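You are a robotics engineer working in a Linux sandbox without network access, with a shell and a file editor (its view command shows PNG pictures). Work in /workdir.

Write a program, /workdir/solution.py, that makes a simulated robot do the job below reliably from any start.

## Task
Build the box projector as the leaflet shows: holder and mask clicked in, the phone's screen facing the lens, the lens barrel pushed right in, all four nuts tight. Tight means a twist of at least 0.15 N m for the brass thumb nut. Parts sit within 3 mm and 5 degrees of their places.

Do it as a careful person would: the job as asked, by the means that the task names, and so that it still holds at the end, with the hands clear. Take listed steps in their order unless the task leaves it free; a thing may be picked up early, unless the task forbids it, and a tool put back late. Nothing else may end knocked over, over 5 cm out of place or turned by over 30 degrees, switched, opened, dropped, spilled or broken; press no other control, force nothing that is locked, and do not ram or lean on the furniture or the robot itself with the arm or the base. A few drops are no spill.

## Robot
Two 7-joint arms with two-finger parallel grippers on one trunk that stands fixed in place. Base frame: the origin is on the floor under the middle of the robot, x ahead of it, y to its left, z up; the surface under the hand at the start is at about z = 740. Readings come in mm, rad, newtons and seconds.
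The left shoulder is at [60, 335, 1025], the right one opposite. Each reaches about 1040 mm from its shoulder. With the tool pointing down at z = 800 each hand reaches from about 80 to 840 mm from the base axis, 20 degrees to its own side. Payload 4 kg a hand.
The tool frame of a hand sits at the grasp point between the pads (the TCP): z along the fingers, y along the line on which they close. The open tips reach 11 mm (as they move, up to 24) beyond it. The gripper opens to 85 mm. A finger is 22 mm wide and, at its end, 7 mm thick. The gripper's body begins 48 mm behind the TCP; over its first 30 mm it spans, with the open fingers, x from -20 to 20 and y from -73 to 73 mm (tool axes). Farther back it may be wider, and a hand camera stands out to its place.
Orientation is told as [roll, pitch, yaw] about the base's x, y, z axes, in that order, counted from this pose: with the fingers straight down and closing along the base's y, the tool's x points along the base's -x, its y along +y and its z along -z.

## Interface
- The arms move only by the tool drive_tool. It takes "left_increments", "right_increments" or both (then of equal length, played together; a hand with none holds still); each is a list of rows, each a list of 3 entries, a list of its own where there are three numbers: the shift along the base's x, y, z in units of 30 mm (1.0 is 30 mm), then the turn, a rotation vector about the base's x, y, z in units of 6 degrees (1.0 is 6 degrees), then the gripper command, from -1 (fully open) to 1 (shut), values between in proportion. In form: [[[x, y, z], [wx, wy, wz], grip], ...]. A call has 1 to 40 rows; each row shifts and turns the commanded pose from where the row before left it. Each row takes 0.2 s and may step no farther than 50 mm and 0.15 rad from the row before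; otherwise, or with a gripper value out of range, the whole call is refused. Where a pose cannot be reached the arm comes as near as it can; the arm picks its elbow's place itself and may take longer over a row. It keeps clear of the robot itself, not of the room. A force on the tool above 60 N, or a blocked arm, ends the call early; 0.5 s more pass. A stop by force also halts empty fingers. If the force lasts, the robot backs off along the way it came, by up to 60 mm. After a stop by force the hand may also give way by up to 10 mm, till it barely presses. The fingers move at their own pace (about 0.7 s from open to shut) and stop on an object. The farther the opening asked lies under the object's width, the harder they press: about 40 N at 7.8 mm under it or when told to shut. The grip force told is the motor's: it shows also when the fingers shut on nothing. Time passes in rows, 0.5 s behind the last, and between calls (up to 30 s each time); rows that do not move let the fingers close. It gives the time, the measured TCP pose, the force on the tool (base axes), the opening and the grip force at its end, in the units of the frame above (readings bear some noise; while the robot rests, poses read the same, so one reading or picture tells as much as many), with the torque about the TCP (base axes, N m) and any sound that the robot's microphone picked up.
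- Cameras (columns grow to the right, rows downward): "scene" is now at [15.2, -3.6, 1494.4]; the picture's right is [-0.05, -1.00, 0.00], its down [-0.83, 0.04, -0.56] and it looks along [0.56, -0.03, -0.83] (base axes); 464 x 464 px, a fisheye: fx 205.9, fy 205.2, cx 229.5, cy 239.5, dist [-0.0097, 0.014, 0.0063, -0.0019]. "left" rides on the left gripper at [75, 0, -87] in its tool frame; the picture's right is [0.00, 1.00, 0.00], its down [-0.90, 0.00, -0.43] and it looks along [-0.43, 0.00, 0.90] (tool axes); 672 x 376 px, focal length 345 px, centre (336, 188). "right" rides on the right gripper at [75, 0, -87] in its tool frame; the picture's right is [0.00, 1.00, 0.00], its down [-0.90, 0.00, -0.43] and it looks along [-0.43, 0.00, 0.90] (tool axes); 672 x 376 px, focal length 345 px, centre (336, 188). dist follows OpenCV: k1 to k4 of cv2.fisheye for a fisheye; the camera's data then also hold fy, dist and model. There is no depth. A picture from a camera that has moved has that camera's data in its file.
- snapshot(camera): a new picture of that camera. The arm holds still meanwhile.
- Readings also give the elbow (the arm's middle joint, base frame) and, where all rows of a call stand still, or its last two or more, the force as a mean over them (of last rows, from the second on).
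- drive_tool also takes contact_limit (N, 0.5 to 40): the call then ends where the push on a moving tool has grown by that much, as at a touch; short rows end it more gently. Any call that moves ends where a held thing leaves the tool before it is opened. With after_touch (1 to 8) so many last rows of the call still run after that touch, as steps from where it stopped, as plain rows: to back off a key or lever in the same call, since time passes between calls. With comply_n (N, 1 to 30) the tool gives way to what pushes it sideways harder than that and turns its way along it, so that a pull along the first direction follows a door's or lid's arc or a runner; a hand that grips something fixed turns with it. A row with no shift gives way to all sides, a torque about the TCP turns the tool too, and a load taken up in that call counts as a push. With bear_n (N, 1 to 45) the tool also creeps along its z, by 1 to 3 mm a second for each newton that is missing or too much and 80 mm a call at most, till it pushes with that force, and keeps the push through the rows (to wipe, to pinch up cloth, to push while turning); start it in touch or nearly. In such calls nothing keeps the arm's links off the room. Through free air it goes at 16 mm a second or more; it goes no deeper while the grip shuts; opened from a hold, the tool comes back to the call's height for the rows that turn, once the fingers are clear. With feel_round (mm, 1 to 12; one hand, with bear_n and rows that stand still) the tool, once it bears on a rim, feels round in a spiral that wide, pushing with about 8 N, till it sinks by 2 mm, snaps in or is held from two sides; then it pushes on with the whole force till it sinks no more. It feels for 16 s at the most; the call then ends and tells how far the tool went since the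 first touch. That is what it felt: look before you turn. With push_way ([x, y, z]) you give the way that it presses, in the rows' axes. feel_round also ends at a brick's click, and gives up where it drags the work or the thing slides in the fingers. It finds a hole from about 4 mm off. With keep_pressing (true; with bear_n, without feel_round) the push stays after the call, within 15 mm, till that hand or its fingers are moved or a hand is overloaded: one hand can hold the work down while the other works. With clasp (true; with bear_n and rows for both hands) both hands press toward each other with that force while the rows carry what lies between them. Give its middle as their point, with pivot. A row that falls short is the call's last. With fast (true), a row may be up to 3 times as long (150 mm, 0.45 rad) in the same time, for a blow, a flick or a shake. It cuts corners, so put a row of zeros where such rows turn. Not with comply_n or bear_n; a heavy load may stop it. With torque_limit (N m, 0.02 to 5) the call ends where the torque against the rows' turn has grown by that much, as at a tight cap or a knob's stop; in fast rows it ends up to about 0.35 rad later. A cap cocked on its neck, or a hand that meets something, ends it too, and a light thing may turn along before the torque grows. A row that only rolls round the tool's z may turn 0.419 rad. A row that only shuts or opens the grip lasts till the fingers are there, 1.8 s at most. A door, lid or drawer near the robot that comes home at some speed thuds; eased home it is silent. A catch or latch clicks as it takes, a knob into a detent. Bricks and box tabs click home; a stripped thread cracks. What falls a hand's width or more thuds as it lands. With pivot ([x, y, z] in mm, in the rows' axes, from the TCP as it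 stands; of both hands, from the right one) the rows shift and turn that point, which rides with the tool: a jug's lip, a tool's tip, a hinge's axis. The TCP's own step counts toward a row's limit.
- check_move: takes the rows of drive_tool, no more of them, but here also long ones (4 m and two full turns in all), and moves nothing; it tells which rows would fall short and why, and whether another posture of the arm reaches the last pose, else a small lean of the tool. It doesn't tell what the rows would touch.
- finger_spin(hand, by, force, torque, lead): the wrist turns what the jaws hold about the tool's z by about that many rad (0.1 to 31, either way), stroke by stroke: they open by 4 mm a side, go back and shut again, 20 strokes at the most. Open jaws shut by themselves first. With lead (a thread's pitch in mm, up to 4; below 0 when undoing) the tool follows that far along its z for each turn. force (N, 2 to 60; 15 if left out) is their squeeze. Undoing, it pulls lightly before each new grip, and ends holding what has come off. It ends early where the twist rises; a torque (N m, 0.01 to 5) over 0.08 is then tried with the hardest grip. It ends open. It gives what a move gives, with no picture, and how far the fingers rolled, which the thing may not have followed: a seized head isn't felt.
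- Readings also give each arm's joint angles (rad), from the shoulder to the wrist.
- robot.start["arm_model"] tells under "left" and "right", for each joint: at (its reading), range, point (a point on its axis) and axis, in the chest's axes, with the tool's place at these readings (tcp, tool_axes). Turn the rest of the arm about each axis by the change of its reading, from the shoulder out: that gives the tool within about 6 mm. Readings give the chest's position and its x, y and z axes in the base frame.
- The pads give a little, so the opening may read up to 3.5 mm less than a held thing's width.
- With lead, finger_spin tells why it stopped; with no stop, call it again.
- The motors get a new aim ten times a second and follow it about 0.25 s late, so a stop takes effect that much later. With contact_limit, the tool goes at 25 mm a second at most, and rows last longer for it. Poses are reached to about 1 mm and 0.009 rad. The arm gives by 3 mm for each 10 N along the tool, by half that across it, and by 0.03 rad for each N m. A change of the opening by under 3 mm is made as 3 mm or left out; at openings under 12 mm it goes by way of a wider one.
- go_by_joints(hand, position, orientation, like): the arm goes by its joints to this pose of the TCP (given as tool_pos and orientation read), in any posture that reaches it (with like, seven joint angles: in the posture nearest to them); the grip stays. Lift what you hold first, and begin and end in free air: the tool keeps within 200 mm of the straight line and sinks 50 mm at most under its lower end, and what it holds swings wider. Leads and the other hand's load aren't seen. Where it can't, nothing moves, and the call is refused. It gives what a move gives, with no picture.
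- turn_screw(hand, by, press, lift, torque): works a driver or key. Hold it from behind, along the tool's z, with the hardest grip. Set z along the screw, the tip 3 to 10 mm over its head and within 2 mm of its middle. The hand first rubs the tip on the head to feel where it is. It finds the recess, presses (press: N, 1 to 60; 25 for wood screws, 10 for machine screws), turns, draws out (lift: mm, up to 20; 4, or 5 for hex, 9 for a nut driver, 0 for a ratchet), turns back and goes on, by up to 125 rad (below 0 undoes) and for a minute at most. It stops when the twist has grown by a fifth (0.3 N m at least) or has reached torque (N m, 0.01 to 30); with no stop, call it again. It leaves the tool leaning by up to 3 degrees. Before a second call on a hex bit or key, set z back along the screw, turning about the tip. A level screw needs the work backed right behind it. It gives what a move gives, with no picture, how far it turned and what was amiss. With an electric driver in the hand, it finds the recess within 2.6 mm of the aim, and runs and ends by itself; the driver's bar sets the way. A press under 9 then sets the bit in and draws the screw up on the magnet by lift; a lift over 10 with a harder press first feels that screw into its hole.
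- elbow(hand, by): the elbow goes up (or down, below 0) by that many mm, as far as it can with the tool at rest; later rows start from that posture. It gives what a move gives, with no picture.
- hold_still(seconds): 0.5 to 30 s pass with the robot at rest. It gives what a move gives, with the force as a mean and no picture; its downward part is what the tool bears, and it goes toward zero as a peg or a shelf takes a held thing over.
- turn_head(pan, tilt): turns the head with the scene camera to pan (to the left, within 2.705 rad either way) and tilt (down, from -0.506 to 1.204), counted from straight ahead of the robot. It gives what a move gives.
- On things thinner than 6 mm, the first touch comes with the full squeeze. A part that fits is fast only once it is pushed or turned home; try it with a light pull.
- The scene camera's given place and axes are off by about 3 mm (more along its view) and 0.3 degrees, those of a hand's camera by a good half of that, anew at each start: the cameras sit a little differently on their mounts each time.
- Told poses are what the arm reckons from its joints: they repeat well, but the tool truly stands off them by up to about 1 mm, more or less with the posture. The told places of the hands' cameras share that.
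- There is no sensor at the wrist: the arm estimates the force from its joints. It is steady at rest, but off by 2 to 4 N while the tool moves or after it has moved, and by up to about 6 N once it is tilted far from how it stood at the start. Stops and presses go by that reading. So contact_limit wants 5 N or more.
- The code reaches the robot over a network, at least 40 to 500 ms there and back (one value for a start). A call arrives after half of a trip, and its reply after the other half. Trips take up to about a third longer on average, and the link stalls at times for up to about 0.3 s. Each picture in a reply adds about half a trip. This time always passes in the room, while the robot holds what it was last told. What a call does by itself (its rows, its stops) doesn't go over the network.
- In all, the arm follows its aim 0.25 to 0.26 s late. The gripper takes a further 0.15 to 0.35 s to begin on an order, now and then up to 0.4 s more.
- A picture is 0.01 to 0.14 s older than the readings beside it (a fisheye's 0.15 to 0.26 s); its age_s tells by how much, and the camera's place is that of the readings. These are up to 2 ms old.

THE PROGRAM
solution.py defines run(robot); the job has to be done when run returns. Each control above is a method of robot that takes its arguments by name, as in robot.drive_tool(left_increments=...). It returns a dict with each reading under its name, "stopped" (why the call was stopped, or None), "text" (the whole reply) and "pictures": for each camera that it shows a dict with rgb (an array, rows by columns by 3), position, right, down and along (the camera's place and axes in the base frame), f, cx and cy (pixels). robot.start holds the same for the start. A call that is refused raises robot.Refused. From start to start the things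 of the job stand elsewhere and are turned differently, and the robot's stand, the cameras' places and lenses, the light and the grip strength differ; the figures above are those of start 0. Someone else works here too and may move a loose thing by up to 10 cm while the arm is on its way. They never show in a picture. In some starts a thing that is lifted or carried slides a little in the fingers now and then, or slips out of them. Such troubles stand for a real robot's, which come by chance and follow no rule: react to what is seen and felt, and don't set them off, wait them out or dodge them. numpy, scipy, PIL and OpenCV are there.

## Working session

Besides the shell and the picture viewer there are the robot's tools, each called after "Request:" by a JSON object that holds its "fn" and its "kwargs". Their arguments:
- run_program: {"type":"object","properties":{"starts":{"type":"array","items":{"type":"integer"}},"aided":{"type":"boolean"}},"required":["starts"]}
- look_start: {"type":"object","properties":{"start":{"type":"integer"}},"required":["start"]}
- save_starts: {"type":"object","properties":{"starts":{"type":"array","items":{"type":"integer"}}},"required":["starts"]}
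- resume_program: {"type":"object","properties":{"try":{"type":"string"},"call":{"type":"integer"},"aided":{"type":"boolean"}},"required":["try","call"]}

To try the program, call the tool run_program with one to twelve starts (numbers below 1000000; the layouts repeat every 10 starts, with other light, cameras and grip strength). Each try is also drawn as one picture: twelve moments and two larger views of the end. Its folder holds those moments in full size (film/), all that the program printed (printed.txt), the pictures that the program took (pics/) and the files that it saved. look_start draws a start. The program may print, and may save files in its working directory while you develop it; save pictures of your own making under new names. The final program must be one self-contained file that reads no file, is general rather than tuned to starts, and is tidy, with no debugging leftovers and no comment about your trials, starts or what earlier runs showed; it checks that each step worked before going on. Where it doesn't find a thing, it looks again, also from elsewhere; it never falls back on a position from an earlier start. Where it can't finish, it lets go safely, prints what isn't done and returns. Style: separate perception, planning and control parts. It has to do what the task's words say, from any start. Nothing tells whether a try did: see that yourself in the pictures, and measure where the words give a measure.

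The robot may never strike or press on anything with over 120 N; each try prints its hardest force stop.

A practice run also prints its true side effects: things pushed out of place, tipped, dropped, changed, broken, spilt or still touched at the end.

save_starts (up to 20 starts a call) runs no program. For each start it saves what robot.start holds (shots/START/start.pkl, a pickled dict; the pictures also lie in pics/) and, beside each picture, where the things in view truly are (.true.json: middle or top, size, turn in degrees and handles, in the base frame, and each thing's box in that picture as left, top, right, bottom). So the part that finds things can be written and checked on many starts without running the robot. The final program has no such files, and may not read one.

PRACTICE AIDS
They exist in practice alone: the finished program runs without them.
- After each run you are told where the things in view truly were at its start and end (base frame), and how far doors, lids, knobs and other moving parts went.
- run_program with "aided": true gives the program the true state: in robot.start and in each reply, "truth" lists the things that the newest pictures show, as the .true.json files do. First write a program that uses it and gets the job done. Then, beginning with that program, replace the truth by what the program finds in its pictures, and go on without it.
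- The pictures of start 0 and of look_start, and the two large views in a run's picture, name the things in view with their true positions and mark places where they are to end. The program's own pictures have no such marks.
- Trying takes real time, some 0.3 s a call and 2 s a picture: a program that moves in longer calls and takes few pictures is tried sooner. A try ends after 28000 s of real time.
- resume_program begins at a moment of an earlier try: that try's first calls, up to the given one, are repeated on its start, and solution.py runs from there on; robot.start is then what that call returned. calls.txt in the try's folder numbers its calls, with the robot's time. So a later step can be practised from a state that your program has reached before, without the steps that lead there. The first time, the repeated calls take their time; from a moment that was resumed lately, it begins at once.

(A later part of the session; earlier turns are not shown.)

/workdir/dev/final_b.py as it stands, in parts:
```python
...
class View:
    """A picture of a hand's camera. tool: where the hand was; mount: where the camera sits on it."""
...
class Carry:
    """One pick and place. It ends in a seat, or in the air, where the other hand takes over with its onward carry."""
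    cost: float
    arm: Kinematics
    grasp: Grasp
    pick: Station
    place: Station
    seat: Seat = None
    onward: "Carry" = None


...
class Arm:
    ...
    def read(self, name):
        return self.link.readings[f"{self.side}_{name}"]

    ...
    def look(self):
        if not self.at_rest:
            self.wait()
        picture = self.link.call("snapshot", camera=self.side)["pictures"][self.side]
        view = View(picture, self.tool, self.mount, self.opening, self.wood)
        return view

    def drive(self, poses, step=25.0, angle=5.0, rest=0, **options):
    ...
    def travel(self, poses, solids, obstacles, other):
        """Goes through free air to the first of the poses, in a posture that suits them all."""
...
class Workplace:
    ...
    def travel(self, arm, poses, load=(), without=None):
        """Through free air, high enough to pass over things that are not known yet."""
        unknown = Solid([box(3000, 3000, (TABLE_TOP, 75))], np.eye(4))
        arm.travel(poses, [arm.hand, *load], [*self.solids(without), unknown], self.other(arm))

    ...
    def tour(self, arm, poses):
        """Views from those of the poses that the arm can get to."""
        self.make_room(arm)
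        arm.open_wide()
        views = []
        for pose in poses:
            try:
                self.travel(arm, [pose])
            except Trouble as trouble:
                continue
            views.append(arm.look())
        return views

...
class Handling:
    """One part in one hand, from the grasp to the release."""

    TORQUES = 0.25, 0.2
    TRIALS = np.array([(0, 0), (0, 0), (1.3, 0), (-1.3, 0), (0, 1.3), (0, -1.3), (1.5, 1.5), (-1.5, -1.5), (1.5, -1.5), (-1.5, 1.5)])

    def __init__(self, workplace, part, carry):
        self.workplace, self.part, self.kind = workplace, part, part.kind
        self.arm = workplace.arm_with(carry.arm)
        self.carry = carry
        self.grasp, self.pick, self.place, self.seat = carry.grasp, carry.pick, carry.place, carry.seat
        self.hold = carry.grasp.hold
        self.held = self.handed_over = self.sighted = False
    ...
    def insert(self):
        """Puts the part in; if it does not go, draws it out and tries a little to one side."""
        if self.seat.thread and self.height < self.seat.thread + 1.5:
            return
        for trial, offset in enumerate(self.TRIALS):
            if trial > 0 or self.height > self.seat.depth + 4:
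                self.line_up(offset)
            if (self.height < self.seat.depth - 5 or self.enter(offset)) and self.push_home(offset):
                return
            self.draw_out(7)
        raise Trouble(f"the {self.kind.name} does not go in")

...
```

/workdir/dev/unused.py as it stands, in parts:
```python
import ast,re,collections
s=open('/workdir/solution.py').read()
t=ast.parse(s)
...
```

```bash
cd /workdir/dev; cat > tidy.py <<'E'
p='/workdir/solution.py'
s=open(p).read()
def sub(a,b):
    global s
    assert s.count(a)==1,(a,s.count(a))
    s=s.replace(a,b)
sub("""        view = View(picture, self.tool, self.mount, self.opening, self.wood)
        return view
""","""        return View(picture, self.tool, self.mount, self.opening, self.wood)
""")
sub("""                self.travel(arm, [pose])
            except Trouble as trouble:
                continue
""","""                self.travel(arm, [pose])
            except Trouble:
                continue
""")
sub("    TRIALS = np","    OFFSETS = np")
sub("for trial, offset in enumerate(self.TRIALS):\n            if trial > 0","for attempt, offset in enumerate(self.OFFSETS):\n            if attempt > 0")
compile(s,p,'exec')
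open(p,'w').write(s)
E
python tidy.py; python unused.py; diff final_b.py ../solution.py; cp ../solution.py final_b.py; grep -n "as trouble" -A1 ../solution.py; grep -n "print(" ../solution.py; sed -n 905,942p ../solution.py; md5sum ../solution.py
```

```text
unused def run 2393
local unused search score 768
1683,1684c1683
<         view = View(picture, self.tool, self.mount, self.opening, self.wood)
<         return view
---
>         return View(picture, self.tool, self.mount, self.opening, self.wood)
1877c1876
<             except Trouble as trouble:
---
>             except Trouble:
2014c2013
<     TRIALS = np.array([(0, 0), (0, 0), (1.3, 0), (-1.3, 0), (0, 1.3), (0, -1.3), (1.5, 1.5), (-1.5, -1.5), (1.5, -1.5), (-1.5, 1.5)])
---
>     OFFSETS = np.array([(0, 0), (0, 0), (1.3, 0), (-1.3, 0), (0, 1.3), (0, -1.3), (1.5, 1.5), (-1.5, -1.5), (1.5, -1.5), (-1.5, 1.5)])
2194,2195c2193,2194
<         for trial, offset in enumerate(self.TRIALS):
<             if trial > 0 or self.height > self.seat.depth + 4:
---
>         for attempt, offset in enumerate(self.OFFSETS):
>             if attempt > 0 or self.height > self.seat.depth + 4:
1748:        except Trouble as trouble:
1749-            if halvings == 0:
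--
2372:            except Trouble as trouble:
2373-                print(f"Trying again: {trouble}.")
--
2389:            except Trouble as trouble:
2390-                print(f"The {arm.side} hand stays where it is: {trouble}.")
--
2398:    except Trouble as trouble:
2399-        print(f"Stopped: {trouble}. Not done: {', '.join(seat.kind.name for seat in builder.left_to_do)}.")
2373:                print(f"Trying again: {trouble}.")
2390:                print(f"The {arm.side} hand stays where it is: {trouble}.")
2397:        print("The projector is built.")
2399:        print(f"Stopped: {trouble}. Not done: {', '.join(seat.kind.name for seat in builder.left_to_do)}.")


def between_pads(hold, planned):
    """The hold without those changes from the planned one that flat pads do not allow."""
    slip = difference(inverse(hold) @ planned, np.eye(4))
    return planned @ inverse(nudged(np.eye(4), slip * (1, 0, 1, 0, 1, 0)))


def locate_in_hand(shape, pose, tool, views, screens, reach, swing):
    step = min(math.degrees(3.0 / np.linalg.norm(shape.corners, axis=1).max()), 8)
    angles = np.arange(-math.ceil(swing / step), math.ceil(swing / step) + 1) * step
    return locate(shape, pose, views, (3, 3, 0.6, 0.3, 0.3, 3), screens, tool[:3, [2, 0, 1]], reach, angles)


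def find_in_hand(kind, pose, tool, views, screens):
    """The fit of a held part, which may have slid and swung between the pads."""
    near = locate_in_hand(kind.shape, pose, tool, views, screens, 8, 4)
    far = near if near.quality > 0.66 else locate_in_hand(kind.shape, pose, tool, views, screens, 24, 40)
    return far if far.quality > near.quality + 0.08 else near


def lookalikes(kind, pose):
    """The pose, and those in which the part would fill much the same room and show the same colours, but another way round."""
    middle, size = next(iter(kind.shape.paint.values()))[:, :3].mean(0), np.ptp(kind.shape.corners, axis=0)
    poses = [pose]
    for axes in Rotation.create_group("O").as_matrix():
        other = pose @ pose_of(middle - axes @ middle, axes)
        if np.allclose(np.abs(axes) @ size, size, rtol=0.25) and all(apart(kind.nearest_alike(other, known), known)[1] > 20 for known in poses):
            poses.append(other)
    return poses


def other_way_round(kind, pose, fit, fingers, views, screens):
    """The pose of a held part if the pictures clearly show it another way round than the fit has it; else None."""
    best = Fit(None, judged(kind, fit, views, screens).quality + 0.06, 0, None)
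    for rival in lookalikes(kind, pose)[1:]:
        found = judged(kind, locate_in_hand(kind.shape, rival, fingers.pose, views, screens, 8, 0), views, screens)
        if found.quality > best.quality and fingers.gap(Solid(kind.shape.boxes, found.pose), np.eye(4)[None]) > -3:
47b90c7412873facef36fd025ce61cf8  ../solution.py
```

```bash
cd /workdir; sed -i '1748s/except Trouble as trouble:/except Trouble:/' solution.py; sed -n 1744,1754p solution.py; python dev/unused.py; python -c "
import importlib.util as u
s=u.spec_from_file_location('s','/workdir/solution.py');m=u.module_from_spec(s);s.loader.exec_module(m);print('imports', m.run)"; cp solution.py dev/final_b.py; md5sum solution.py; rm -rf /workdir/__pycache__
```

```text
        self.at_rest = False
        try:
            reply = self.link.call("go_by_joints", hand=self.side, position=told[:3, 3].tolist(),
                                   orientation=orientation.tolist(), like=angles.tolist())
        except Trouble:
            if halvings == 0:
                return self.move(*self.joints.forward(np.linspace(self.angles, angles, 8))[1:-1], pose)
            self.go_by_joints((self.angles + angles) / 2, None, halvings - 1)
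            return self.go_by_joints(angles, pose, halvings - 1)
        self.aim = told
        if reply["stopped"] or apart(self.told, told)[0] > 4:
unused def run 2393
local unused search score 768
a92489e34ee5e64f5647c8cd05bc962b  solution.pyTraceback (most recent call last):
  File "<string>", line 3, in <module>
    s=u.spec_from_file_location('s','/workdir/solution.py');m=u.module_from_spec(s);s.loader.exec_module(m);print('imports', m.run)
                                                                                    ~~~~~~~~~~~~~~~~~~~~^^^
  File "<frozen importlib._bootstrap_external>", line 1023, in exec_module
  File "<frozen importlib._bootstrap>", line 488, in _call_with_frames_removed
  File "/workdir/solution.py", line 1345, in <module>
    @dataclass
     ^^^^^^^^^
    return wrap(cls)
    return _process_class(cls, init, repr, eq, order, unsafe_hash,
                          frozen, match_args, kw_only, slots,
                          weakref_slot)
    and _is_type(type, cls, dataclasses, dataclasses.KW_ONLY,
        ~~~~~~~~^^^^^^^^^^^^^^^^^^^^^^^^^^^^^^^^^^^^^^^^^^^^^
                 _is_kw_only))):
                 ^^^^^^^^^^^^
    ns = sys.modules.get(cls.__module__).__dict__
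         ^^^^^^^^^^^^^^^^^^^^^^^^^^^^^^^^^^^^^^^^
AttributeError: 'NoneType' object has no attribute '__dict__'. Did you mean: '__dir__'?
```

```bash
cd /workdir; grep -n ': "[A-Z]' solution.py; sed -i 's/    onward: "Carry" = None/    onward: object = None/' solution.py dev/s4_planning.py; python -B -c "
import importlib.util as u
s=u.spec_from_file_location('s','/workdir/solution.py');m=u.module_from_spec(s);s.loader.exec_module(m);print('imports', m.run)
g={};exec(compile(open('/workdir/solution.py').read(),'x','exec'),g);print('exec', g['run'])
g={'__name__':'nowhere'};exec(compile(open('/workdir/solution.py').read(),'x','exec'),g);print('exec2', g['run'])
"; cp solution.py dev/final_b.py; md5sum solution.py
```

```text
1354:    onward: "Carry" = None
imports <function run at 0x7ff6f57d0ea0>
exec <function run at 0x7ff6f57dbce0>
exec2 <function run at 0x7ff6f5288900>
5e3debc303c4f184a752f8f872fa1de0  solution.py
```

Request:
{"fn": "run_program", "kwargs": {"starts": [280,281,282,283,284,285,286,287,288,289,294,298]}}

```text
start 280: the program ran to its end; ended at 2248 s after 872 calls; force stops 0; side effects: none; picture: runs/034_start280/film.png
truly, at the start (base frame, mm): white phone middle [715.0, -50.0, 778.0], turned 180.0 degrees; grooved corner post middle [394.0, 454.0, 750.0], turned -84.0 degrees; grooved corner post middle [410.0, 410.0, 780.0], turned 63.0 degrees; grooved corner post middle [539.0, 504.0, 789.0], turned 108.0 degrees; grooved corner post middle [342.0, 140.0, 780.0], turned 80.0 degrees; long blue panel middle [736.0, -280.0, 787.0], turned -90.0 degrees; long blue panel middle [692.0, -280.0, 787.0], turned -90.0 degrees; plain red panel middle [646.0, -310.0, 787.0], turned -90.0 degrees; red lens panel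 middle [575.0, -310.0, 787.0], turned -90.0 degrees; lens barrel middle [511.0, -170.0, 782.0], turned -90.0 degrees; projector lid middle [662.0, 377.0, 761.0], turned -90.0 degrees; teal phone holder middle [710.0, 130.0, 765.0], turned 0.0 degrees; black light mask middle [492.0, -310.0, 790.0], turned 0.0 degrees; brass thumb nut middle [480.0, 266.0, 756.0], turned -54.0 degrees; brass thumb nut middle [526.0, 323.0, 756.0], turned 13.0 degrees; brass thumb nut middle [645.0, 204.0, 756.0], turned -167.0 degrees
truly, at the end (base frame, mm): grooved corner post middle [490.0, 154.0, 798.0], turned 88.0 degrees; grooved corner post middle [489.0, -42.0, 798.0], turned 0.0 degrees; long blue panel middle [489.0, 56.0, 799.0], turned -90.0 degrees; projector lid middle [560.0, 56.0, 850.0], turned -90.0 degrees; brass thumb nut middle [490.0, 154.0, 849.0], turned 165.0 degrees; brass thumb nut middle [630.0, 153.0, 849.0], turned 110.0 degrees
Trying again: the post lies otherwise than it seemed.
Trying again: the nut is not in the fingers.
The projector is built.

start 281: the program ran to its end; ended at 2267 s after 809 calls; force stops 0; side effects: none; picture: runs/034_start281/film.png
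truly, at the start (base frame, mm): white phone middle [765.0, 50.0, 778.0], turned 180.0 degrees; grooved corner post middle [550.0, 567.0, 789.0], turned -90.0 degrees; grooved corner post middle [461.0, 605.0, 780.0], turned -41.0 degrees; grooved corner post middle [495.0, 485.0, 780.0], turned 18.0 degrees; grooved corner post middle [624.0, 398.0, 789.0], turned -28.0 degrees; long blue panel middle [786.0, -180.0, 787.0], turned -90.0 degrees; long blue panel middle [742.0, -180.0, 787.0], turned -90.0 degrees; plain red panel middle [696.0, -210.0, 787.0], turned -90.0 degrees; red lens panel middle [625.0, -210.0, 787.0], turned -90.0 degrees; lens barrel middle [561.0, -70.0, 782.0], turned -90.0 degrees; projector lid middle [676.0, 544.0, 761.0], turned -88.0 degrees; teal phone holder middle [766.0, 186.0, 765.0], turned -23.0 degrees; black light mask middle [542.0, -210.0, 790.0], turned 0.0 degrees; brass thumb nut middle [495.0, 333.0, 747.0], turned -166.0 degrees; brass thumb nut middle [594.0, 347.0, 756.0], turned -100.0 degrees; brass thumb nut middle [644.0, 333.0, 756.0], turned -141.0 degrees
truly, at the end (base frame, mm): grooved corner post middle [540.0, 254.0, 798.0], turned -180.0 degrees; grooved corner post middle [539.0, 58.0, 798.0], turned -90.0 degrees; long blue panel middle [539.0, 156.0, 799.0], turned -90.0 degrees; projector lid middle [610.0, 156.0, 850.0], turned 90.0 degrees; brass thumb nut middle [540.0, 254.0, 849.0], turned -170.0 degrees; brass thumb nut middle [680.0, 253.0, 849.0], turned 140.0 degrees
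Trying again: the nut is no longer in its place.
The projector is built.

start 282: the program ran to its end; ended at 2220 s after 831 calls; force stops 0; side effects: none; picture: runs/034_start282/film.png
truly, at the start (base frame, mm): white phone middle [715.0, -150.0, 778.0], turned 179.0 degrees; grooved corner post middle [418.0, 366.0, 780.0], turned 141.0 degrees; grooved corner post middle [444.0, 320.0, 780.0], turned -57.0 degrees; grooved corner post middle [423.0, 251.0, 780.0], turned 14.0 degrees; grooved corner post middle [406.0, 137.0, 750.0], turned -101.0 degrees; long blue panel middle [736.0, -380.0, 787.0], turned -90.0 degrees; long blue panel middle [692.0, -380.0, 787.0], turned -90.0 degrees; plain red panel middle [646.0, -410.0, 787.0], turned -90.0 degrees; red lens panel middle [575.0, -410.0, 787.0], turned -90.0 degrees; lens barrel middle [511.0, -270.0, 782.0], turned -90.0 degrees; projector lid middle [662.0, 277.0, 761.0], turned -90.0 degrees; teal phone holder middle [710.0, 30.0, 765.0], turned 0.0 degrees; black light mask middle [492.0, -410.0, 790.0], turned 0.0 degrees; brass thumb nut middle [358.0, 115.0, 747.0], turned -133.0 degrees; brass thumb nut middle [546.0, 123.0, 756.0], turned -90.0 degrees; brass thumb nut middle [602.0, 123.0, 756.0], turned -90.0 degrees
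truly, at the end (base frame, mm): grooved corner post middle [489.0, -143.0, 798.0], turned 90.0 degrees; grooved corner post middle [490.0, 53.0, 798.0], turned -180.0 degrees; long blue panel middle [490.0, -45.0, 799.0], turned -90.0 degrees; projector lid middle [560.0, -46.0, 850.0], turned -90.0 degrees; brass thumb nut middle [629.0, 53.0, 849.0], turned 160.0 degrees; brass thumb nut middle [489.0, 53.0, 849.0], turned 115.0 degrees
Trying again: the mask does not come free.
The projector is built.

start 283: the program ran to its end; ended at 2429 s after 842 calls; force stops 0; side effects: none; picture: runs/034_start283/film.png
truly, at the start (base frame, mm): white phone middle [765.0, 0.0, 778.0], turned 180.0 degrees; grooved corner post middle [550.0, 517.0, 789.0], turned -90.0 degrees; grooved corner post middle [491.0, 502.0, 780.0], turned 16.0 degrees; grooved corner post middle [481.0, 423.0, 780.0], turned -157.0 degrees; grooved corner post middle [388.0, 170.0, 780.0], turned -162.0 degrees; long blue panel middle [786.0, -230.0, 787.0], turned -90.0 degrees; long blue panel middle [742.0, -230.0, 787.0], turned -90.0 degrees; plain red panel middle [696.0, -260.0, 787.0], turned -90.0 degrees; red lens panel middle [625.0, -260.0, 787.0], turned -90.0 degrees; lens barrel middle [561.0, -120.0, 782.0], turned -90.0 degrees; projector lid middle [714.0, 505.0, 761.0], turned 52.0 degrees; teal phone holder middle [760.0, 180.0, 765.0], turned 0.0 degrees; black light mask middle [542.0, -260.0, 790.0], turned 0.0 degrees; brass thumb nut middle [427.0, 301.0, 747.0], turned 139.0 degrees; brass thumb nut middle [591.0, 283.0, 756.0], turned -147.0 degrees; brass thumb nut middle [652.0, 273.0, 756.0], turned -90.0 degrees
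truly, at the end (base frame, mm): grooved corner post middle [540.0, 203.0, 798.0], turned -180.0 degrees; grooved corner post middle [539.0, 7.0, 798.0], turned -180.0 degrees; long blue panel middle [539.0, 106.0, 799.0], turned -90.0 degrees; projector lid middle [609.0, 105.0, 850.0], turned -90.0 degrees; brass thumb nut middle [680.0, 203.0, 849.0], turned 57.0 degrees; brass thumb nut middle [540.0, 203.0, 849.0], turned -179.0 degrees
Trying again: the post is not in the fingers.
Trying again: the lid is not in the fingers.
The projector is built.

start 284: the program ran to its end; ended at 2269 s after 873 calls; force stops 0; side effects: none; picture: runs/034_start284/film.png
truly, at the start (base frame, mm): white phone middle [715.0, -50.0, 778.0], turned 179.0 degrees; grooved corner post middle [414.0, 498.0, 780.0], turned -14.0 degrees; grooved corner post middle [402.0, 378.0, 750.0], turned 103.0 degrees; grooved corner post middle [441.0, 398.0, 780.0], turned -78.0 degrees; grooved corner post middle [329.0, 266.0, 780.0], turned 111.0 degrees; long blue panel middle [736.0, -280.0, 787.0], turned -90.0 degrees; long blue panel middle [692.0, -280.0, 787.0], turned -90.0 degrees; plain red panel middle [646.0, -310.0, 787.0], turned -90.0 degrees; red lens panel middle [575.0, -310.0, 787.0], turned -90.0 degrees; lens barrel middle [511.0, -170.0, 782.0], turned -90.0 degrees; projector lid middle [662.0, 377.0, 761.0], turned -90.0 degrees; teal phone holder middle [741.0, 91.0, 764.0], turned 1.0 degrees; black light mask middle [492.0, -310.0, 790.0], turned 0.0 degrees; brass thumb nut middle [452.0, 261.0, 751.0], turned 116.0 degrees; brass thumb nut middle [525.0, 268.0, 756.0], turned -23.0 degrees; brass thumb nut middle [602.0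, 223.0, 756.0], turned -90.0 degrees
truly, at the end (base frame, mm): grooved corner post middle [489.0, 155.0, 798.0], turned -90.0 degrees; grooved corner post middle [489.0, -41.0, 798.0], turned 90.0 degrees; long blue panel middle [488.0, 57.0, 799.0], turned -90.0 degrees; projector lid middle [558.0, 56.0, 850.0], turned 90.0 degrees; brass thumb nut middle [489.0, 155.0, 849.0], turned -22.0 degrees; brass thumb nut middle [489.0, -41.0, 849.0], turned -40.0 degrees; brass thumb nut middle [629.0, 154.0, 849.0], turned 180.0 degrees
Trying again: the lid is no longer in its place.
Trying again: the nut is no longer in its place.
The projector is built.

start 285: the program ran to its end; ended at 2545 s after 943 calls; force stops 0; side effects: none; picture: runs/034_start285/film.png
truly, at the start (base frame, mm): white phone middle [765.0, 50.0, 778.0], turned 180.0 degrees; grooved corner post middle [463.0, 477.0, 780.0], turned 153.0 degrees; grooved corner post middle [550.0, 511.0, 789.0], turned -90.0 degrees; grooved corner post middle [473.0, 574.0, 780.0], turned -176.0 degrees; grooved corner post middle [602.0, 422.0, 789.0], turned 154.0 degrees; long blue panel middle [786.0, -180.0, 787.0], turned -90.0 degrees; long blue panel middle [742.0, -180.0, 787.0], turned -90.0 degrees; plain red panel middle [696.0, -210.0, 787.0], turned -90.0 degrees; red lens panel middle [625.0, -210.0, 787.0], turned -90.0 degrees; lens barrel middle [561.0, -70.0, 782.0], turned -90.0 degrees; projector lid middle [712.0, 477.0, 761.0], turned -90.0 degrees; teal phone holder middle [781.0, 303.0, 765.0], turned -3.0 degrees; black light mask middle [542.0, -210.0, 790.0], turned 0.0 degrees; brass thumb nut middle [501.0, 374.0, 751.0], turned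 158.0 degrees; brass thumb nut middle [575.0, 335.0, 756.0], turned 126.0 degrees; brass thumb nut middle [652.0, 323.0, 756.0], turned -90.0 degrees
truly, at the end (base frame, mm): grooved corner post middle [540.0, 253.0, 798.0], turned 89.0 degrees; long blue panel middle [539.0, 155.0, 799.0], turned -90.0 degrees; projector lid middle [611.0, 154.0, 850.0], turned -90.0 degrees; brass thumb nut middle [540.0, 253.0, 849.0], turned 53.0 degrees; brass thumb nut middle [680.0, 253.0, 849.0], turned -152.0 degrees
Trying again: the plain red panel is not in the fingers.
Trying again: the nut does not come free.
Trying again: the nut is no longer in its place.
The projector is built.

start 286: the program ran to its end; ended at 2173 s after 781 calls; force stops 0; side effects: none; picture: runs/034_start286/film.png
truly, at the start (base frame, mm): white phone middle [765.0, -100.0, 778.0], turned 179.0 degrees; grooved corner post middle [450.0, 401.0, 750.0], turned 102.0 degrees; grooved corner post middle [601.0, 296.0, 789.0], turned -32.0 degrees; grooved corner post middle [462.0, 289.0, 780.0], turned 83.0 degrees; grooved corner post middle [405.0, 165.0, 780.0], turned 144.0 degrees; long blue panel middle [786.0, -330.0, 787.0], turned -90.0 degrees; long blue panel middle [742.0, -330.0, 787.0], turned -90.0 degrees; plain red panel middle [696.0, -360.0, 787.0], turned -90.0 degrees; red lens panel middle [625.0, -360.0, 787.0], turned -90.0 degrees; lens barrel middle [561.0, -220.0, 782.0], turned -90.0 degrees; projector lid middle [712.0, 327.0, 761.0], turned -90.0 degrees; teal phone holder middle [760.0, 80.0, 765.0], turned 0.0 degrees; black light mask middle [542.0, -360.0, 790.0], turned 0.0 degrees; brass thumb nut middle [464.0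, 132.0, 747.0], turned -155.0 degrees; brass thumb nut middle [584.0, 212.0, 756.0], turned -54.0 degrees; brass thumb nut middle [652.0, 173.0, 756.0], turned -90.0 degrees
truly, at the end (base frame, mm): grooved corner post middle [539.0, 104.0, 798.0], turned 0.0 degrees; grooved corner post middle [539.0, -92.0, 798.0], turned 0.0 degrees; long blue panel middle [539.0, 6.0, 799.0], turned -90.0 degrees; projector lid middle [610.0, 5.0, 850.0], turned -90.0 degrees; brass thumb nut middle [679.0, 104.0, 849.0], turned 174.0 degrees; brass thumb nut middle [539.0, 104.0, 849.0], turned -80.0 degrees
The projector is built.

start 287: the program ran to its end; ended at 2518 s after 1029 calls; force stops 0; side effects: none; picture: runs/034_start287/film.png
truly, at the start (base frame, mm): white phone middle [765.0, -50.0, 778.0], turned 180.0 degrees; grooved corner post middle [599.0, 494.0, 789.0], turned 28.0 degrees; grooved corner post middle [493.0, 413.0, 780.0], turned 140.0 degrees; grooved corner post middle [452.0, 388.0, 750.0], turned 69.0 degrees; grooved corner post middle [577.0, 235.0, 789.0], turned -111.0 degrees; long blue panel middle [786.0, -280.0, 787.0], turned -90.0 degrees; long blue panel middle [742.0, -280.0, 787.0], turned -90.0 degrees; plain red panel middle [696.0, -310.0, 787.0], turned -90.0 degrees; red lens panel middle [625.0, -310.0, 787.0], turned -90.0 degrees; lens barrel middle [561.0, -170.0, 782.0], turned -90.0 degrees; projector lid middle [712.0, 377.0, 761.0], turned -90.0 degrees; teal phone holder middle [760.0, 130.0, 765.0], turned 0.0 degrees; black light mask middle [542.0, -310.0, 790.0], turned 0.0 degrees; brass thumb nut middle [450.0, 265.0, 747.0], turned -102.0 degrees; brass thumb nut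 middle [591.0, 305.0, 756.0], turned 147.0 degrees; brass thumb nut middle [633.0, 201.0, 756.0], turned 140.0 degrees
truly, at the end (base frame, mm): grooved corner post middle [538.0, -42.0, 798.0], turned 90.0 degrees; grooved corner post middle [538.0, 154.0, 798.0], turned -90.0 degrees; long blue panel middle [537.0, 56.0, 799.0], turned -90.0 degrees; projector lid middle [608.0, 56.0, 850.0], turned -90.0 degrees; brass thumb nut middle [678.0, 154.0, 849.0], turned 59.0 degrees; brass thumb nut middle [538.0, 154.0, 849.0], turned -57.0 degrees
Trying again: the arm was stopped on its way: stopped (right hand): the held thing left the tool; the commanded pose is now the measured one.
Trying again: the mask is not in the fingers.
Trying again: the post is not in the fingers.
Trying again: the post lies otherwise than it seemed.
Trying again: the nut is no longer in its place.
Trying again: the nut does not come free.
Trying again: the arm was stopped on its way: stopped (left hand): the held thing left the tool; the commanded pose is now the measured one.
The projector is built.

start 288: the program ran to its end; ended at 2402 s after 952 calls; force stops 0; side effects: none; picture: runs/034_start288/film.png
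truly, at the start (base frame, mm): white phone middle [765.0, 50.0, 778.0], turned 180.0 degrees; grooved corner post middle [461.0, 459.0, 780.0], turned 14.0 degrees; grooved corner post middle [591.0, 525.0, 789.0], turned 54.0 degrees; grooved corner post middle [591.0, 573.0, 789.0], turned -173.0 degrees; grooved corner post middle [454.0, 415.0, 750.0], turned 94.0 degrees; long blue panel middle [786.0, -180.0, 787.0], turned -90.0 degrees; long blue panel middle [742.0, -180.0, 787.0], turned -90.0 degrees; plain red panel middle [696.0, -210.0, 787.0], turned -90.0 degrees; red lens panel middle [625.0, -210.0, 787.0], turned -90.0 degrees; lens barrel middle [561.0, -70.0, 782.0], turned -90.0 degrees; projector lid middle [712.0, 477.0, 761.0], turned -90.0 degrees; teal phone holder middle [804.0, 264.0, 762.0], turned -169.0 degrees; black light mask middle [542.0, -210.0, 790.0], turned 0.0 degrees; brass thumb nut middle [393.0, 288.0, 747.0], turned 151.0 degrees; brass thumb nut middle [590.0, 355.0, 756.0], turned 81.0 degrees; brass thumb nut middle [647.0, 310.0, 756.0], turned -45.0 degrees
truly, at the end (base frame, mm): grooved corner post middle [538.0, 58.0, 798.0], turned 90.0 degrees; grooved corner post middle [539.0, 254.0, 798.0], turned 0.0 degrees; long blue panel middle [539.0, 156.0, 799.0], turned -90.0 degrees; projector lid middle [608.0, 156.0, 850.0], turned -90.0 degrees; brass thumb nut middle [539.0, 253.0, 849.0], turned -139.0 degrees
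Trying again: the lid is not seen in the hand.
Trying again: the lid lies otherwise than it seemed.
Trying again: the lid is not in the fingers.
Trying again: the nut does not come free.
The projector is built.

start 289: the program ran to its end; ended at 2306 s after 779 calls; force stops 0; side effects: none; picture: runs/034_start289/film.png
truly, at the start (base frame, mm): white phone middle [715.0, -100.0, 778.0], turned 180.0 degrees; grooved corner post middle [418.0, 288.0, 780.0], turned -50.0 degrees; grooved corner post middle [429.0, 398.0, 780.0], turned 88.0 degrees; grooved corner post middle [420.0, 347.0, 780.0], turned -34.0 degrees; grooved corner post middle [391.0, 149.0, 780.0], turned 68.0 degrees; long blue panel middle [736.0, -330.0, 787.0], turned -90.0 degrees; long blue panel middle [692.0, -330.0, 787.0], turned -90.0 degrees; plain red panel middle [646.0, -360.0, 787.0], turned -90.0 degrees; red lens panel middle [575.0, -360.0, 787.0], turned -90.0 degrees; lens barrel middle [511.0, -220.0, 782.0], turned -90.0 degrees; projector lid middle [653.0, 417.0, 761.0], turned -90.0 degrees; teal phone holder middle [710.0, 80.0, 765.0], turned 0.0 degrees; black light mask middle [492.0, -360.0, 790.0], turned 0.0 degrees; brass thumb nut middle [371.0, 238.0, 747.0], turned -101.0 degrees; brass thumb nut middle [546.0, 173.0, 756.0], turned -90.0 degrees; brass thumb nut middle [602.0, 173.0, 756.0], turned -90.0 degrees
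truly, at the end (base frame, mm): grooved corner post middle [489.0, -93.0, 798.0], turned 90.0 degrees; long blue panel middle [489.0, 5.0, 799.0], turned -90.0 degrees; projector lid middle [559.0, 5.0, 850.0], turned -90.0 degrees; brass thumb nut middle [490.0, 103.0, 849.0], turned 6.0 degrees; brass thumb nut middle [630.0, 103.0, 849.0], turned 147.0 degrees
The projector is built.

start 294: the program ran to its end; ended at 2498 s after 899 calls; force stops 0; side effects: none; picture: runs/034_start294/film.png
truly, at the start (base frame, mm): white phone middle [715.0, -50.0, 778.0], turned 179.0 degrees; grooved corner post middle [414.0, 498.0, 780.0], turned -14.0 degrees; grooved corner post middle [402.0, 378.0, 750.0], turned 103.0 degrees; grooved corner post middle [441.0, 398.0, 780.0], turned -78.0 degrees; grooved corner post middle [329.0, 266.0, 780.0], turned 111.0 degrees; long blue panel middle [736.0, -280.0, 787.0], turned -90.0 degrees; long blue panel middle [692.0, -280.0, 787.0], turned -90.0 degrees; plain red panel middle [646.0, -310.0, 787.0], turned -90.0 degrees; red lens panel middle [575.0, -310.0, 787.0], turned -90.0 degrees; lens barrel middle [511.0, -170.0, 782.0], turned -90.0 degrees; projector lid middle [662.0, 377.0, 761.0], turned -90.0 degrees; teal phone holder middle [741.0, 91.0, 764.0], turned 1.0 degrees; black light mask middle [492.0, -310.0, 790.0], turned 0.0 degrees; brass thumb nut middle [452.0, 261.0, 751.0], turned 116.0 degrees; brass thumb nut middle [525.0, 268.0, 756.0], turned -23.0 degrees; brass thumb nut middle [602.0, 223.0, 756.0], turned -90.0 degrees
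truly, at the end (base frame, mm): grooved corner post middle [489.0, 154.0, 798.0], turned -90.0 degrees; long blue panel middle [489.0, 56.0, 799.0], turned -90.0 degrees; projector lid middle [560.0, 55.0, 850.0], turned -90.0 degrees; brass thumb nut middle [490.0, 154.0, 849.0], turned -78.0 degrees; brass thumb nut middle [630.0, 154.0, 849.0], turned -176.0 degrees
Trying again: the plain red panel is no longer in its place.
Trying again: the arm was stopped on its way: stopped (right hand): the held thing left the tool; the commanded pose is now the measured one.
The projector is built.

start 298: the program ran to its end; ended at 1040 s after 421 calls; force stops 0; side effects: none; picture: runs/034_start298/film.png
truly, at the start (base frame, mm): white phone middle [765.0, 50.0, 778.0], turned 180.0 degrees; grooved corner post middle [461.0, 459.0, 780.0], turned 14.0 degrees; grooved corner post middle [591.0, 525.0, 789.0], turned 54.0 degrees; grooved corner post middle [591.0, 573.0, 789.0], turned -173.0 degrees; grooved corner post middle [454.0, 415.0, 750.0], turned 94.0 degrees; long blue panel middle [786.0, -180.0, 787.0], turned -90.0 degrees; long blue panel middle [742.0, -180.0, 787.0], turned -90.0 degrees; plain red panel middle [696.0, -210.0, 787.0], turned -90.0 degrees; red lens panel middle [625.0, -210.0, 787.0], turned -90.0 degrees; lens barrel middle [561.0, -70.0, 782.0], turned -90.0 degrees; projector lid middle [712.0, 477.0, 761.0], turned -90.0 degrees; teal phone holder middle [804.0, 264.0, 762.0], turned -169.0 degrees; black light mask middle [542.0, -210.0, 790.0], turned 0.0 degrees; brass thumb nut middle [393.0, 288.0, 747.0], turned 151.0 degrees; brass thumb nut middle [590.0, 355.0, 756.0], turned 81.0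 degrees; brass thumb nut middle [647.0, 310.0, 756.0], turned -45.0 degrees
truly, at the end (base frame, mm): white phone middle [765.0, 50.0, 778.0], turned 180.0 degrees; grooved corner post middle [461.0, 459.0, 780.0], turned 14.0 degrees; grooved corner post middle [591.0, 525.0, 789.0], turned 54.0 degrees; grooved corner post middle [591.0, 573.0, 789.0], turned -173.0 degrees; grooved corner post middle [454.0, 415.0, 750.0], turned 94.0 degrees; long blue panel middle [786.0, -180.0, 787.0], turned -90.0 degrees; long blue panel middle [742.0, -180.0, 787.0], turned -90.0 degrees; plain red panel middle [696.0, -210.0, 787.0], turned -90.0 degrees; red lens panel middle [625.0, -210.0, 787.0], turned -90.0 degrees; lens barrel middle [561.0, -70.0, 782.0], turned -90.0 degrees; projector lid middle [712.0, 477.0, 761.0], turned -90.0 degrees; teal phone holder middle [610.0, 217.0, 769.0], turned 90.0 degrees; black light mask middle [542.0, -210.0, 790.0], turned 0.0 degrees
Trying again: the phone is no longer in its place.
Trying again: the phone is no longer in its place.
Trying again: the phone is no longer in its place.
Trying again: the phone is no longer in its place.
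Trying again: the phone is no longer in its place.
Trying again: the phone is no longer in its place.
Trying again: the phone is no longer in its place.
Trying again: the phone is no longer in its place.
Trying again: the phone is no longer in its place.
Trying again: the phone is no longer in its place.
Trying again: the phone is no longer in its place.
Trying again: the phone is no longer in its place.
Stopped: the phone could not be fitted. Not done: phone, mask, post, post, post, post, blue panel, blue panel, lens panel, plain red panel, lens barrel, lid, nut, nut, nut, nut.
```

```bash
cd /workdir/runs/034_start298; ls; ls pics | wc -l; ls pics | head -80 | tr '\n' ' '; sed -n 60,125p calls.txt | cut -c1-220; cat /workdir/dev/pv.py
```

```text
calls.txt
film
film.png
pics
printed.txt
solution.py
202
000_left.json 000_left.png 000_right.json 000_right.png 000_scene.json 000_scene.png 001_left.json 001_left.png 006_left.json 006_left.png 010_left.json 010_left.png 016_left.json 016_left.png 021_left.json 021_left.png 025_left.json 025_left.png 032_right.json 032_right.png 036_right.json 036_right.png 042_right.json 042_right.png 046_right.json 046_right.png 049_right.json 049_right.png 053_right.json 053_right.png 057_right.json 057_right.png 060_right.json 060_right.png 065_left.json 065_left.png 069_left.json 069_left.png 072_left.json 072_left.png 076_left.json 076_left.png 079_left.json 079_left.png 083_left.json 083_left.png 090_left.json 090_left.png 093_left.json 093_left.png 118_right.json 118_right.png 121_right.json 121_right.png 133_right.json 133_right.png 135_left.json 135_left.png 138_right.json 138_right.png 139_left.json 139_left.png 146_right.json 146_right.png 147_left.json 147_left.png 157_left.json 157_left.png 166_right.json 166_right.png 169_right.json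 169_right.png 173_right.json 173_right.png 176_right.json 176_right.png 180_right.json 180_right.png 187_left.json 187_left.png 60 134.8 s go_by_joints
61 136.4 s hold_still
62 136.5 s snapshot
63 140.5 s go_by_joints
64 142.1 s hold_still
65 142.2 s snapshot
66 174.0 s drive_tool
67 178.5 s go_by_joints
68 181.7 s drive_tool
69 183.2 s hold_still
70 183.3 s snapshot
71 185.8 s drive_tool
72 187.4 s hold_still
73 187.6 s snapshot
74 189.6 s drive_tool
75 190.9 s drive_tool
76 192.6 s drive_tool
77 194.2 s drive_tool
78 199.5 s go_by_joints
79 205.1 s go_by_joints
80 210.9 s drive_tool
81 213.5 s drive_tool
82 214.8 s drive_tool
83 217.4 s drive_tool
84 220.9 s drive_tool
85 222.6 s drive_tool
86 225.2 s go_by_joints
87 227.9 s go_by_joints
88 229.4 s drive_tool
89 234.5 s go_by_joints
90 239.7 s go_by_joints
91 243.4 s drive_tool
92 245.0 s hold_still
93 245.2 s snapshot
94 247.6 s drive_tool
95 249.1 s hold_still
96 249.3 s snapshot
97 251.3 s drive_tool
98 252.8 s drive_tool
99 254.4 s drive_tool
100 256.0 s drive_tool
101 263.4 s go_by_joints
102 270.4 s go_by_joints
103 276.3 s go_by_joints
104 277.9 s hold_still
105 278.1 s snapshot
106 279.7 s hold_still
107 279.9 s snapshot
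108 287.2 s drive_tool
109 288.7 s hold_still
110 288.9 s snapshot
111 289.1 s snapshot
112 291.3 s drive_tool
113 295.7 s drive_tool
114 298.2 s drive_tool
115 300.5 s drive_tool
116 302.1 s hold_still
117 302.2 s snapshot
118 302.5 s snapshot
119 305.7 s drive_tool
120 307.2 s drive_tool
121 310.5 s go_by_joints
122 313.7 s go_by_joints
123 315.4 s drive_tool
124 323.3 s go_by_joints
125 325.4 s drive_tool
import cv2,glob,numpy as np,sys
run,a,b=sys.argv[1],int(sys.argv[2]),int(sys.argv[3]); side=sys.argv[4] if len(sys.argv)>4 else ''
fs=sorted(glob.glob(f'/workdir/runs/{run}/pics/*{side}.png'),key=lambda f:int(f.split('/')[-1].split('_')[0]))
fs=[f for f in fs if a<=int(f.split('/')[-1].split('_')[0])<=b]
ims=[]
for f in fs[:20]:
    im=cv2.imread(f); im=cv2.resize(im,(448,251)); cv2.putText(im,f.split('/')[-1][:-4],(5,20),0,.7,(0,255,255),2); ims.append(im)
while len(ims)%4: ims.append(np.zeros_like(ims[0]))
cv2.imwrite('/workdir/pics/v.png',np.vstack([np.hstack(ims[i:i+4]) for i in range(0,len(ims),4)]))
```

View /workdir/runs/034_start298/film.png

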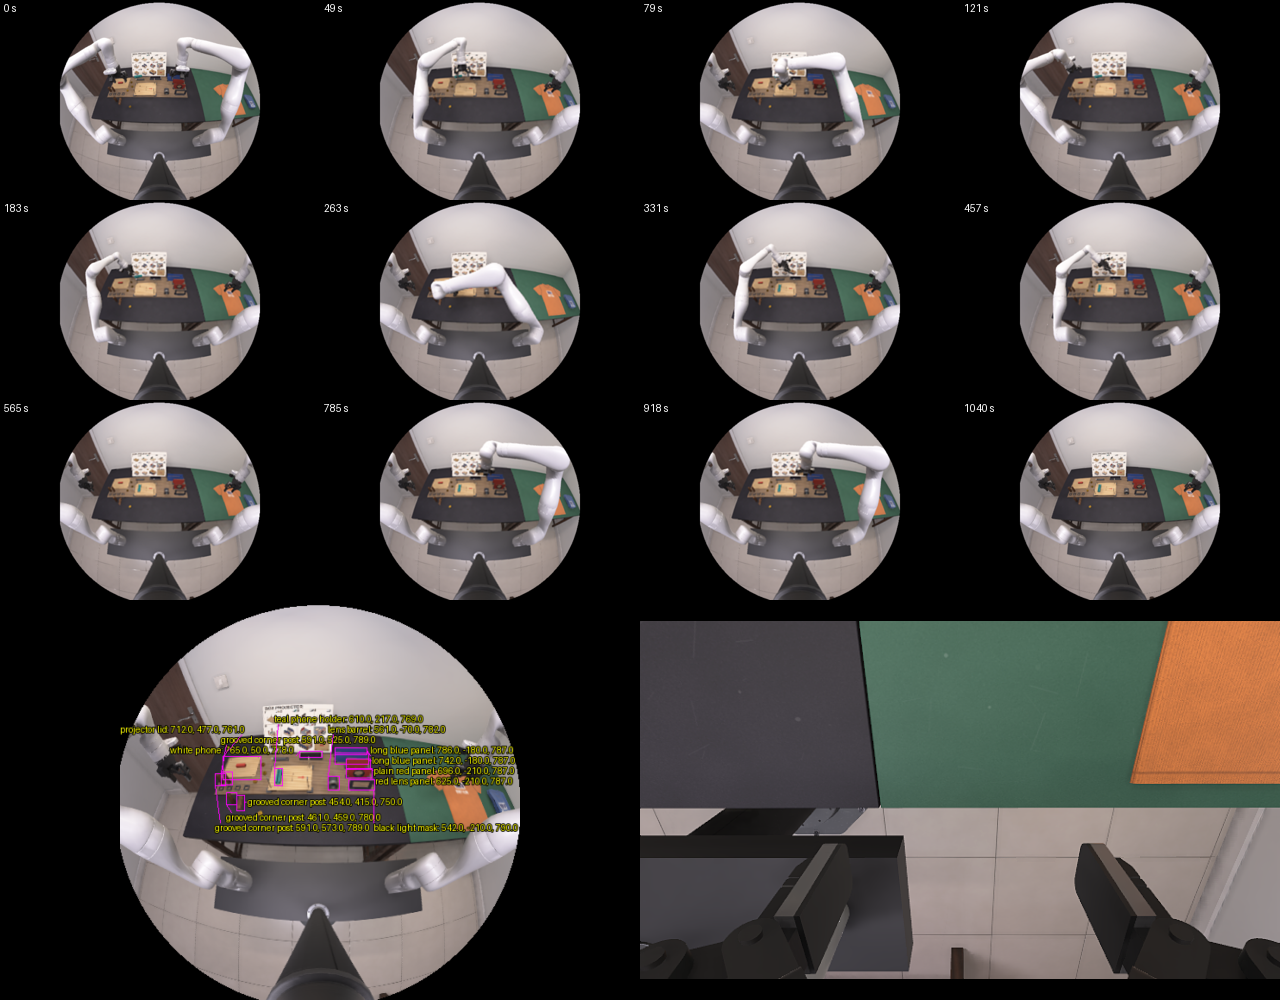

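```bash
cd /workdir/dev; ls ../runs/034_start298/pics/*.png | xargs -n1 basename | sort -n | tr '\n' ' '; OMP_NUM_THREADS=1 python pv.py 034_start298 140 290; cat ../runs/034_start298/pics/157_left.json; sed -n 120,175p ../runs/034_start298/calls.txt | tr '\n' ';'
```

```text
000_left.png 000_right.png 000_scene.png 001_left.png 006_left.png 010_left.png 016_left.png 021_left.png 025_left.png 032_right.png 036_right.png 042_right.png 046_right.png 049_right.png 053_right.png 057_right.png 060_right.png 065_left.png 069_left.png 072_left.png 076_left.png 079_left.png 083_left.png 090_left.png 093_left.png 118_right.png 121_right.png 133_right.png 135_left.png 138_right.png 139_left.png 146_right.png 147_left.png 157_left.png 166_right.png 169_right.png 173_right.png 176_right.png 180_right.png 187_left.png 196_right.png 199_right.png 202_right.png 205_right.png 209_right.png 215_left.png 224_right.png 227_right.png 230_right.png 234_right.png 237_right.png 244_left.png 252_right.png 255_right.png 259_right.png 262_right.png 265_right.png 272_left.png 281_right.png 284_right.png 287_right.png 290_right.png 293_right.png 300_left.png 309_right.png 312_right.png 315_right.png 318_right.png 321_right.png 328_left.png 336_right.png 339_right.png 342_right.png 345_right.png 349_right.png 355_left.png 363_right.png 367_right.png 370_right.png 373_right.png 376_right.png 382_left.png 386_left.png 394_right.png 397_right.png 400_right.png 403_right.png 406_right.png 413_left.png 421_right.png 425_right.png 428_right.png 431_right.png 434_right.png 440_left.png 449_right.png 452_right.png 455_right.png 458_right.png 461_right.png 468_left.png {"position": [769.4, 70.9, 985.7], "right": [-1.0, 0.0067, -0.0045], "down": [0.0069, 0.9969, -0.0783], "along": [0.0039, -0.0783, -0.9969],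 "f": 345.3, "cx": 336.0, "cy": 188.0, "age_s": 0.036}120 307.2 s drive_tool;121 310.5 s go_by_joints;122 313.7 s go_by_joints;123 315.4 s drive_tool;124 323.3 s go_by_joints;125 325.4 s drive_tool;126 327.0 s hold_still;127 327.1 s snapshot;128 328.9 s hold_still;129 330.5 s drive_tool;130 332.2 s drive_tool;131 335.6 s go_by_joints;132 338.9 s go_by_joints;133 342.1 s go_by_joints;134 343.7 s hold_still;135 343.9 s snapshot;136 346.2 s go_by_joints;137 347.8 s hold_still;138 348.0 s snapshot;139 349.9 s go_by_joints;140 351.5 s hold_still;141 351.7 s snapshot;142 354.5 s go_by_joints;143 356.1 s hold_still;144 356.2 s snapshot;145 366.8 s go_by_joints;146 368.4 s hold_still;147 368.6 s snapshot;148 377.1 s go_by_joints;149 378.8 s drive_tool;150 386.1 s go_by_joints;151 388.2 s drive_tool;152 389.8 s hold_still;153 390.0 s snapshot;154 391.7 s hold_still;155 394.0 s drive_tool;156 395.7 s drive_tool;157 403.0 s go_by_joints;158 406.3 s go_by_joints;159 409.5 s go_by_joints;160 411.0 s hold_still;161 411.2 s snapshot;162 413.6 s go_by_joints;163 415.1 s hold_still;164 415.3 s snapshot;165 417.1 s go_by_joints;166 418.7 s hold_still;167 418.8 s snapshot;168 421.6 s go_by_joints;169 423.2 s hold_still;170 423.3 s snapshot;171 433.5 s go_by_joints;172 435.1 s hold_still;173 435.2 s snapshot;174 444.0 s go_by_joints;175 445.4 s drive_tool;
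```

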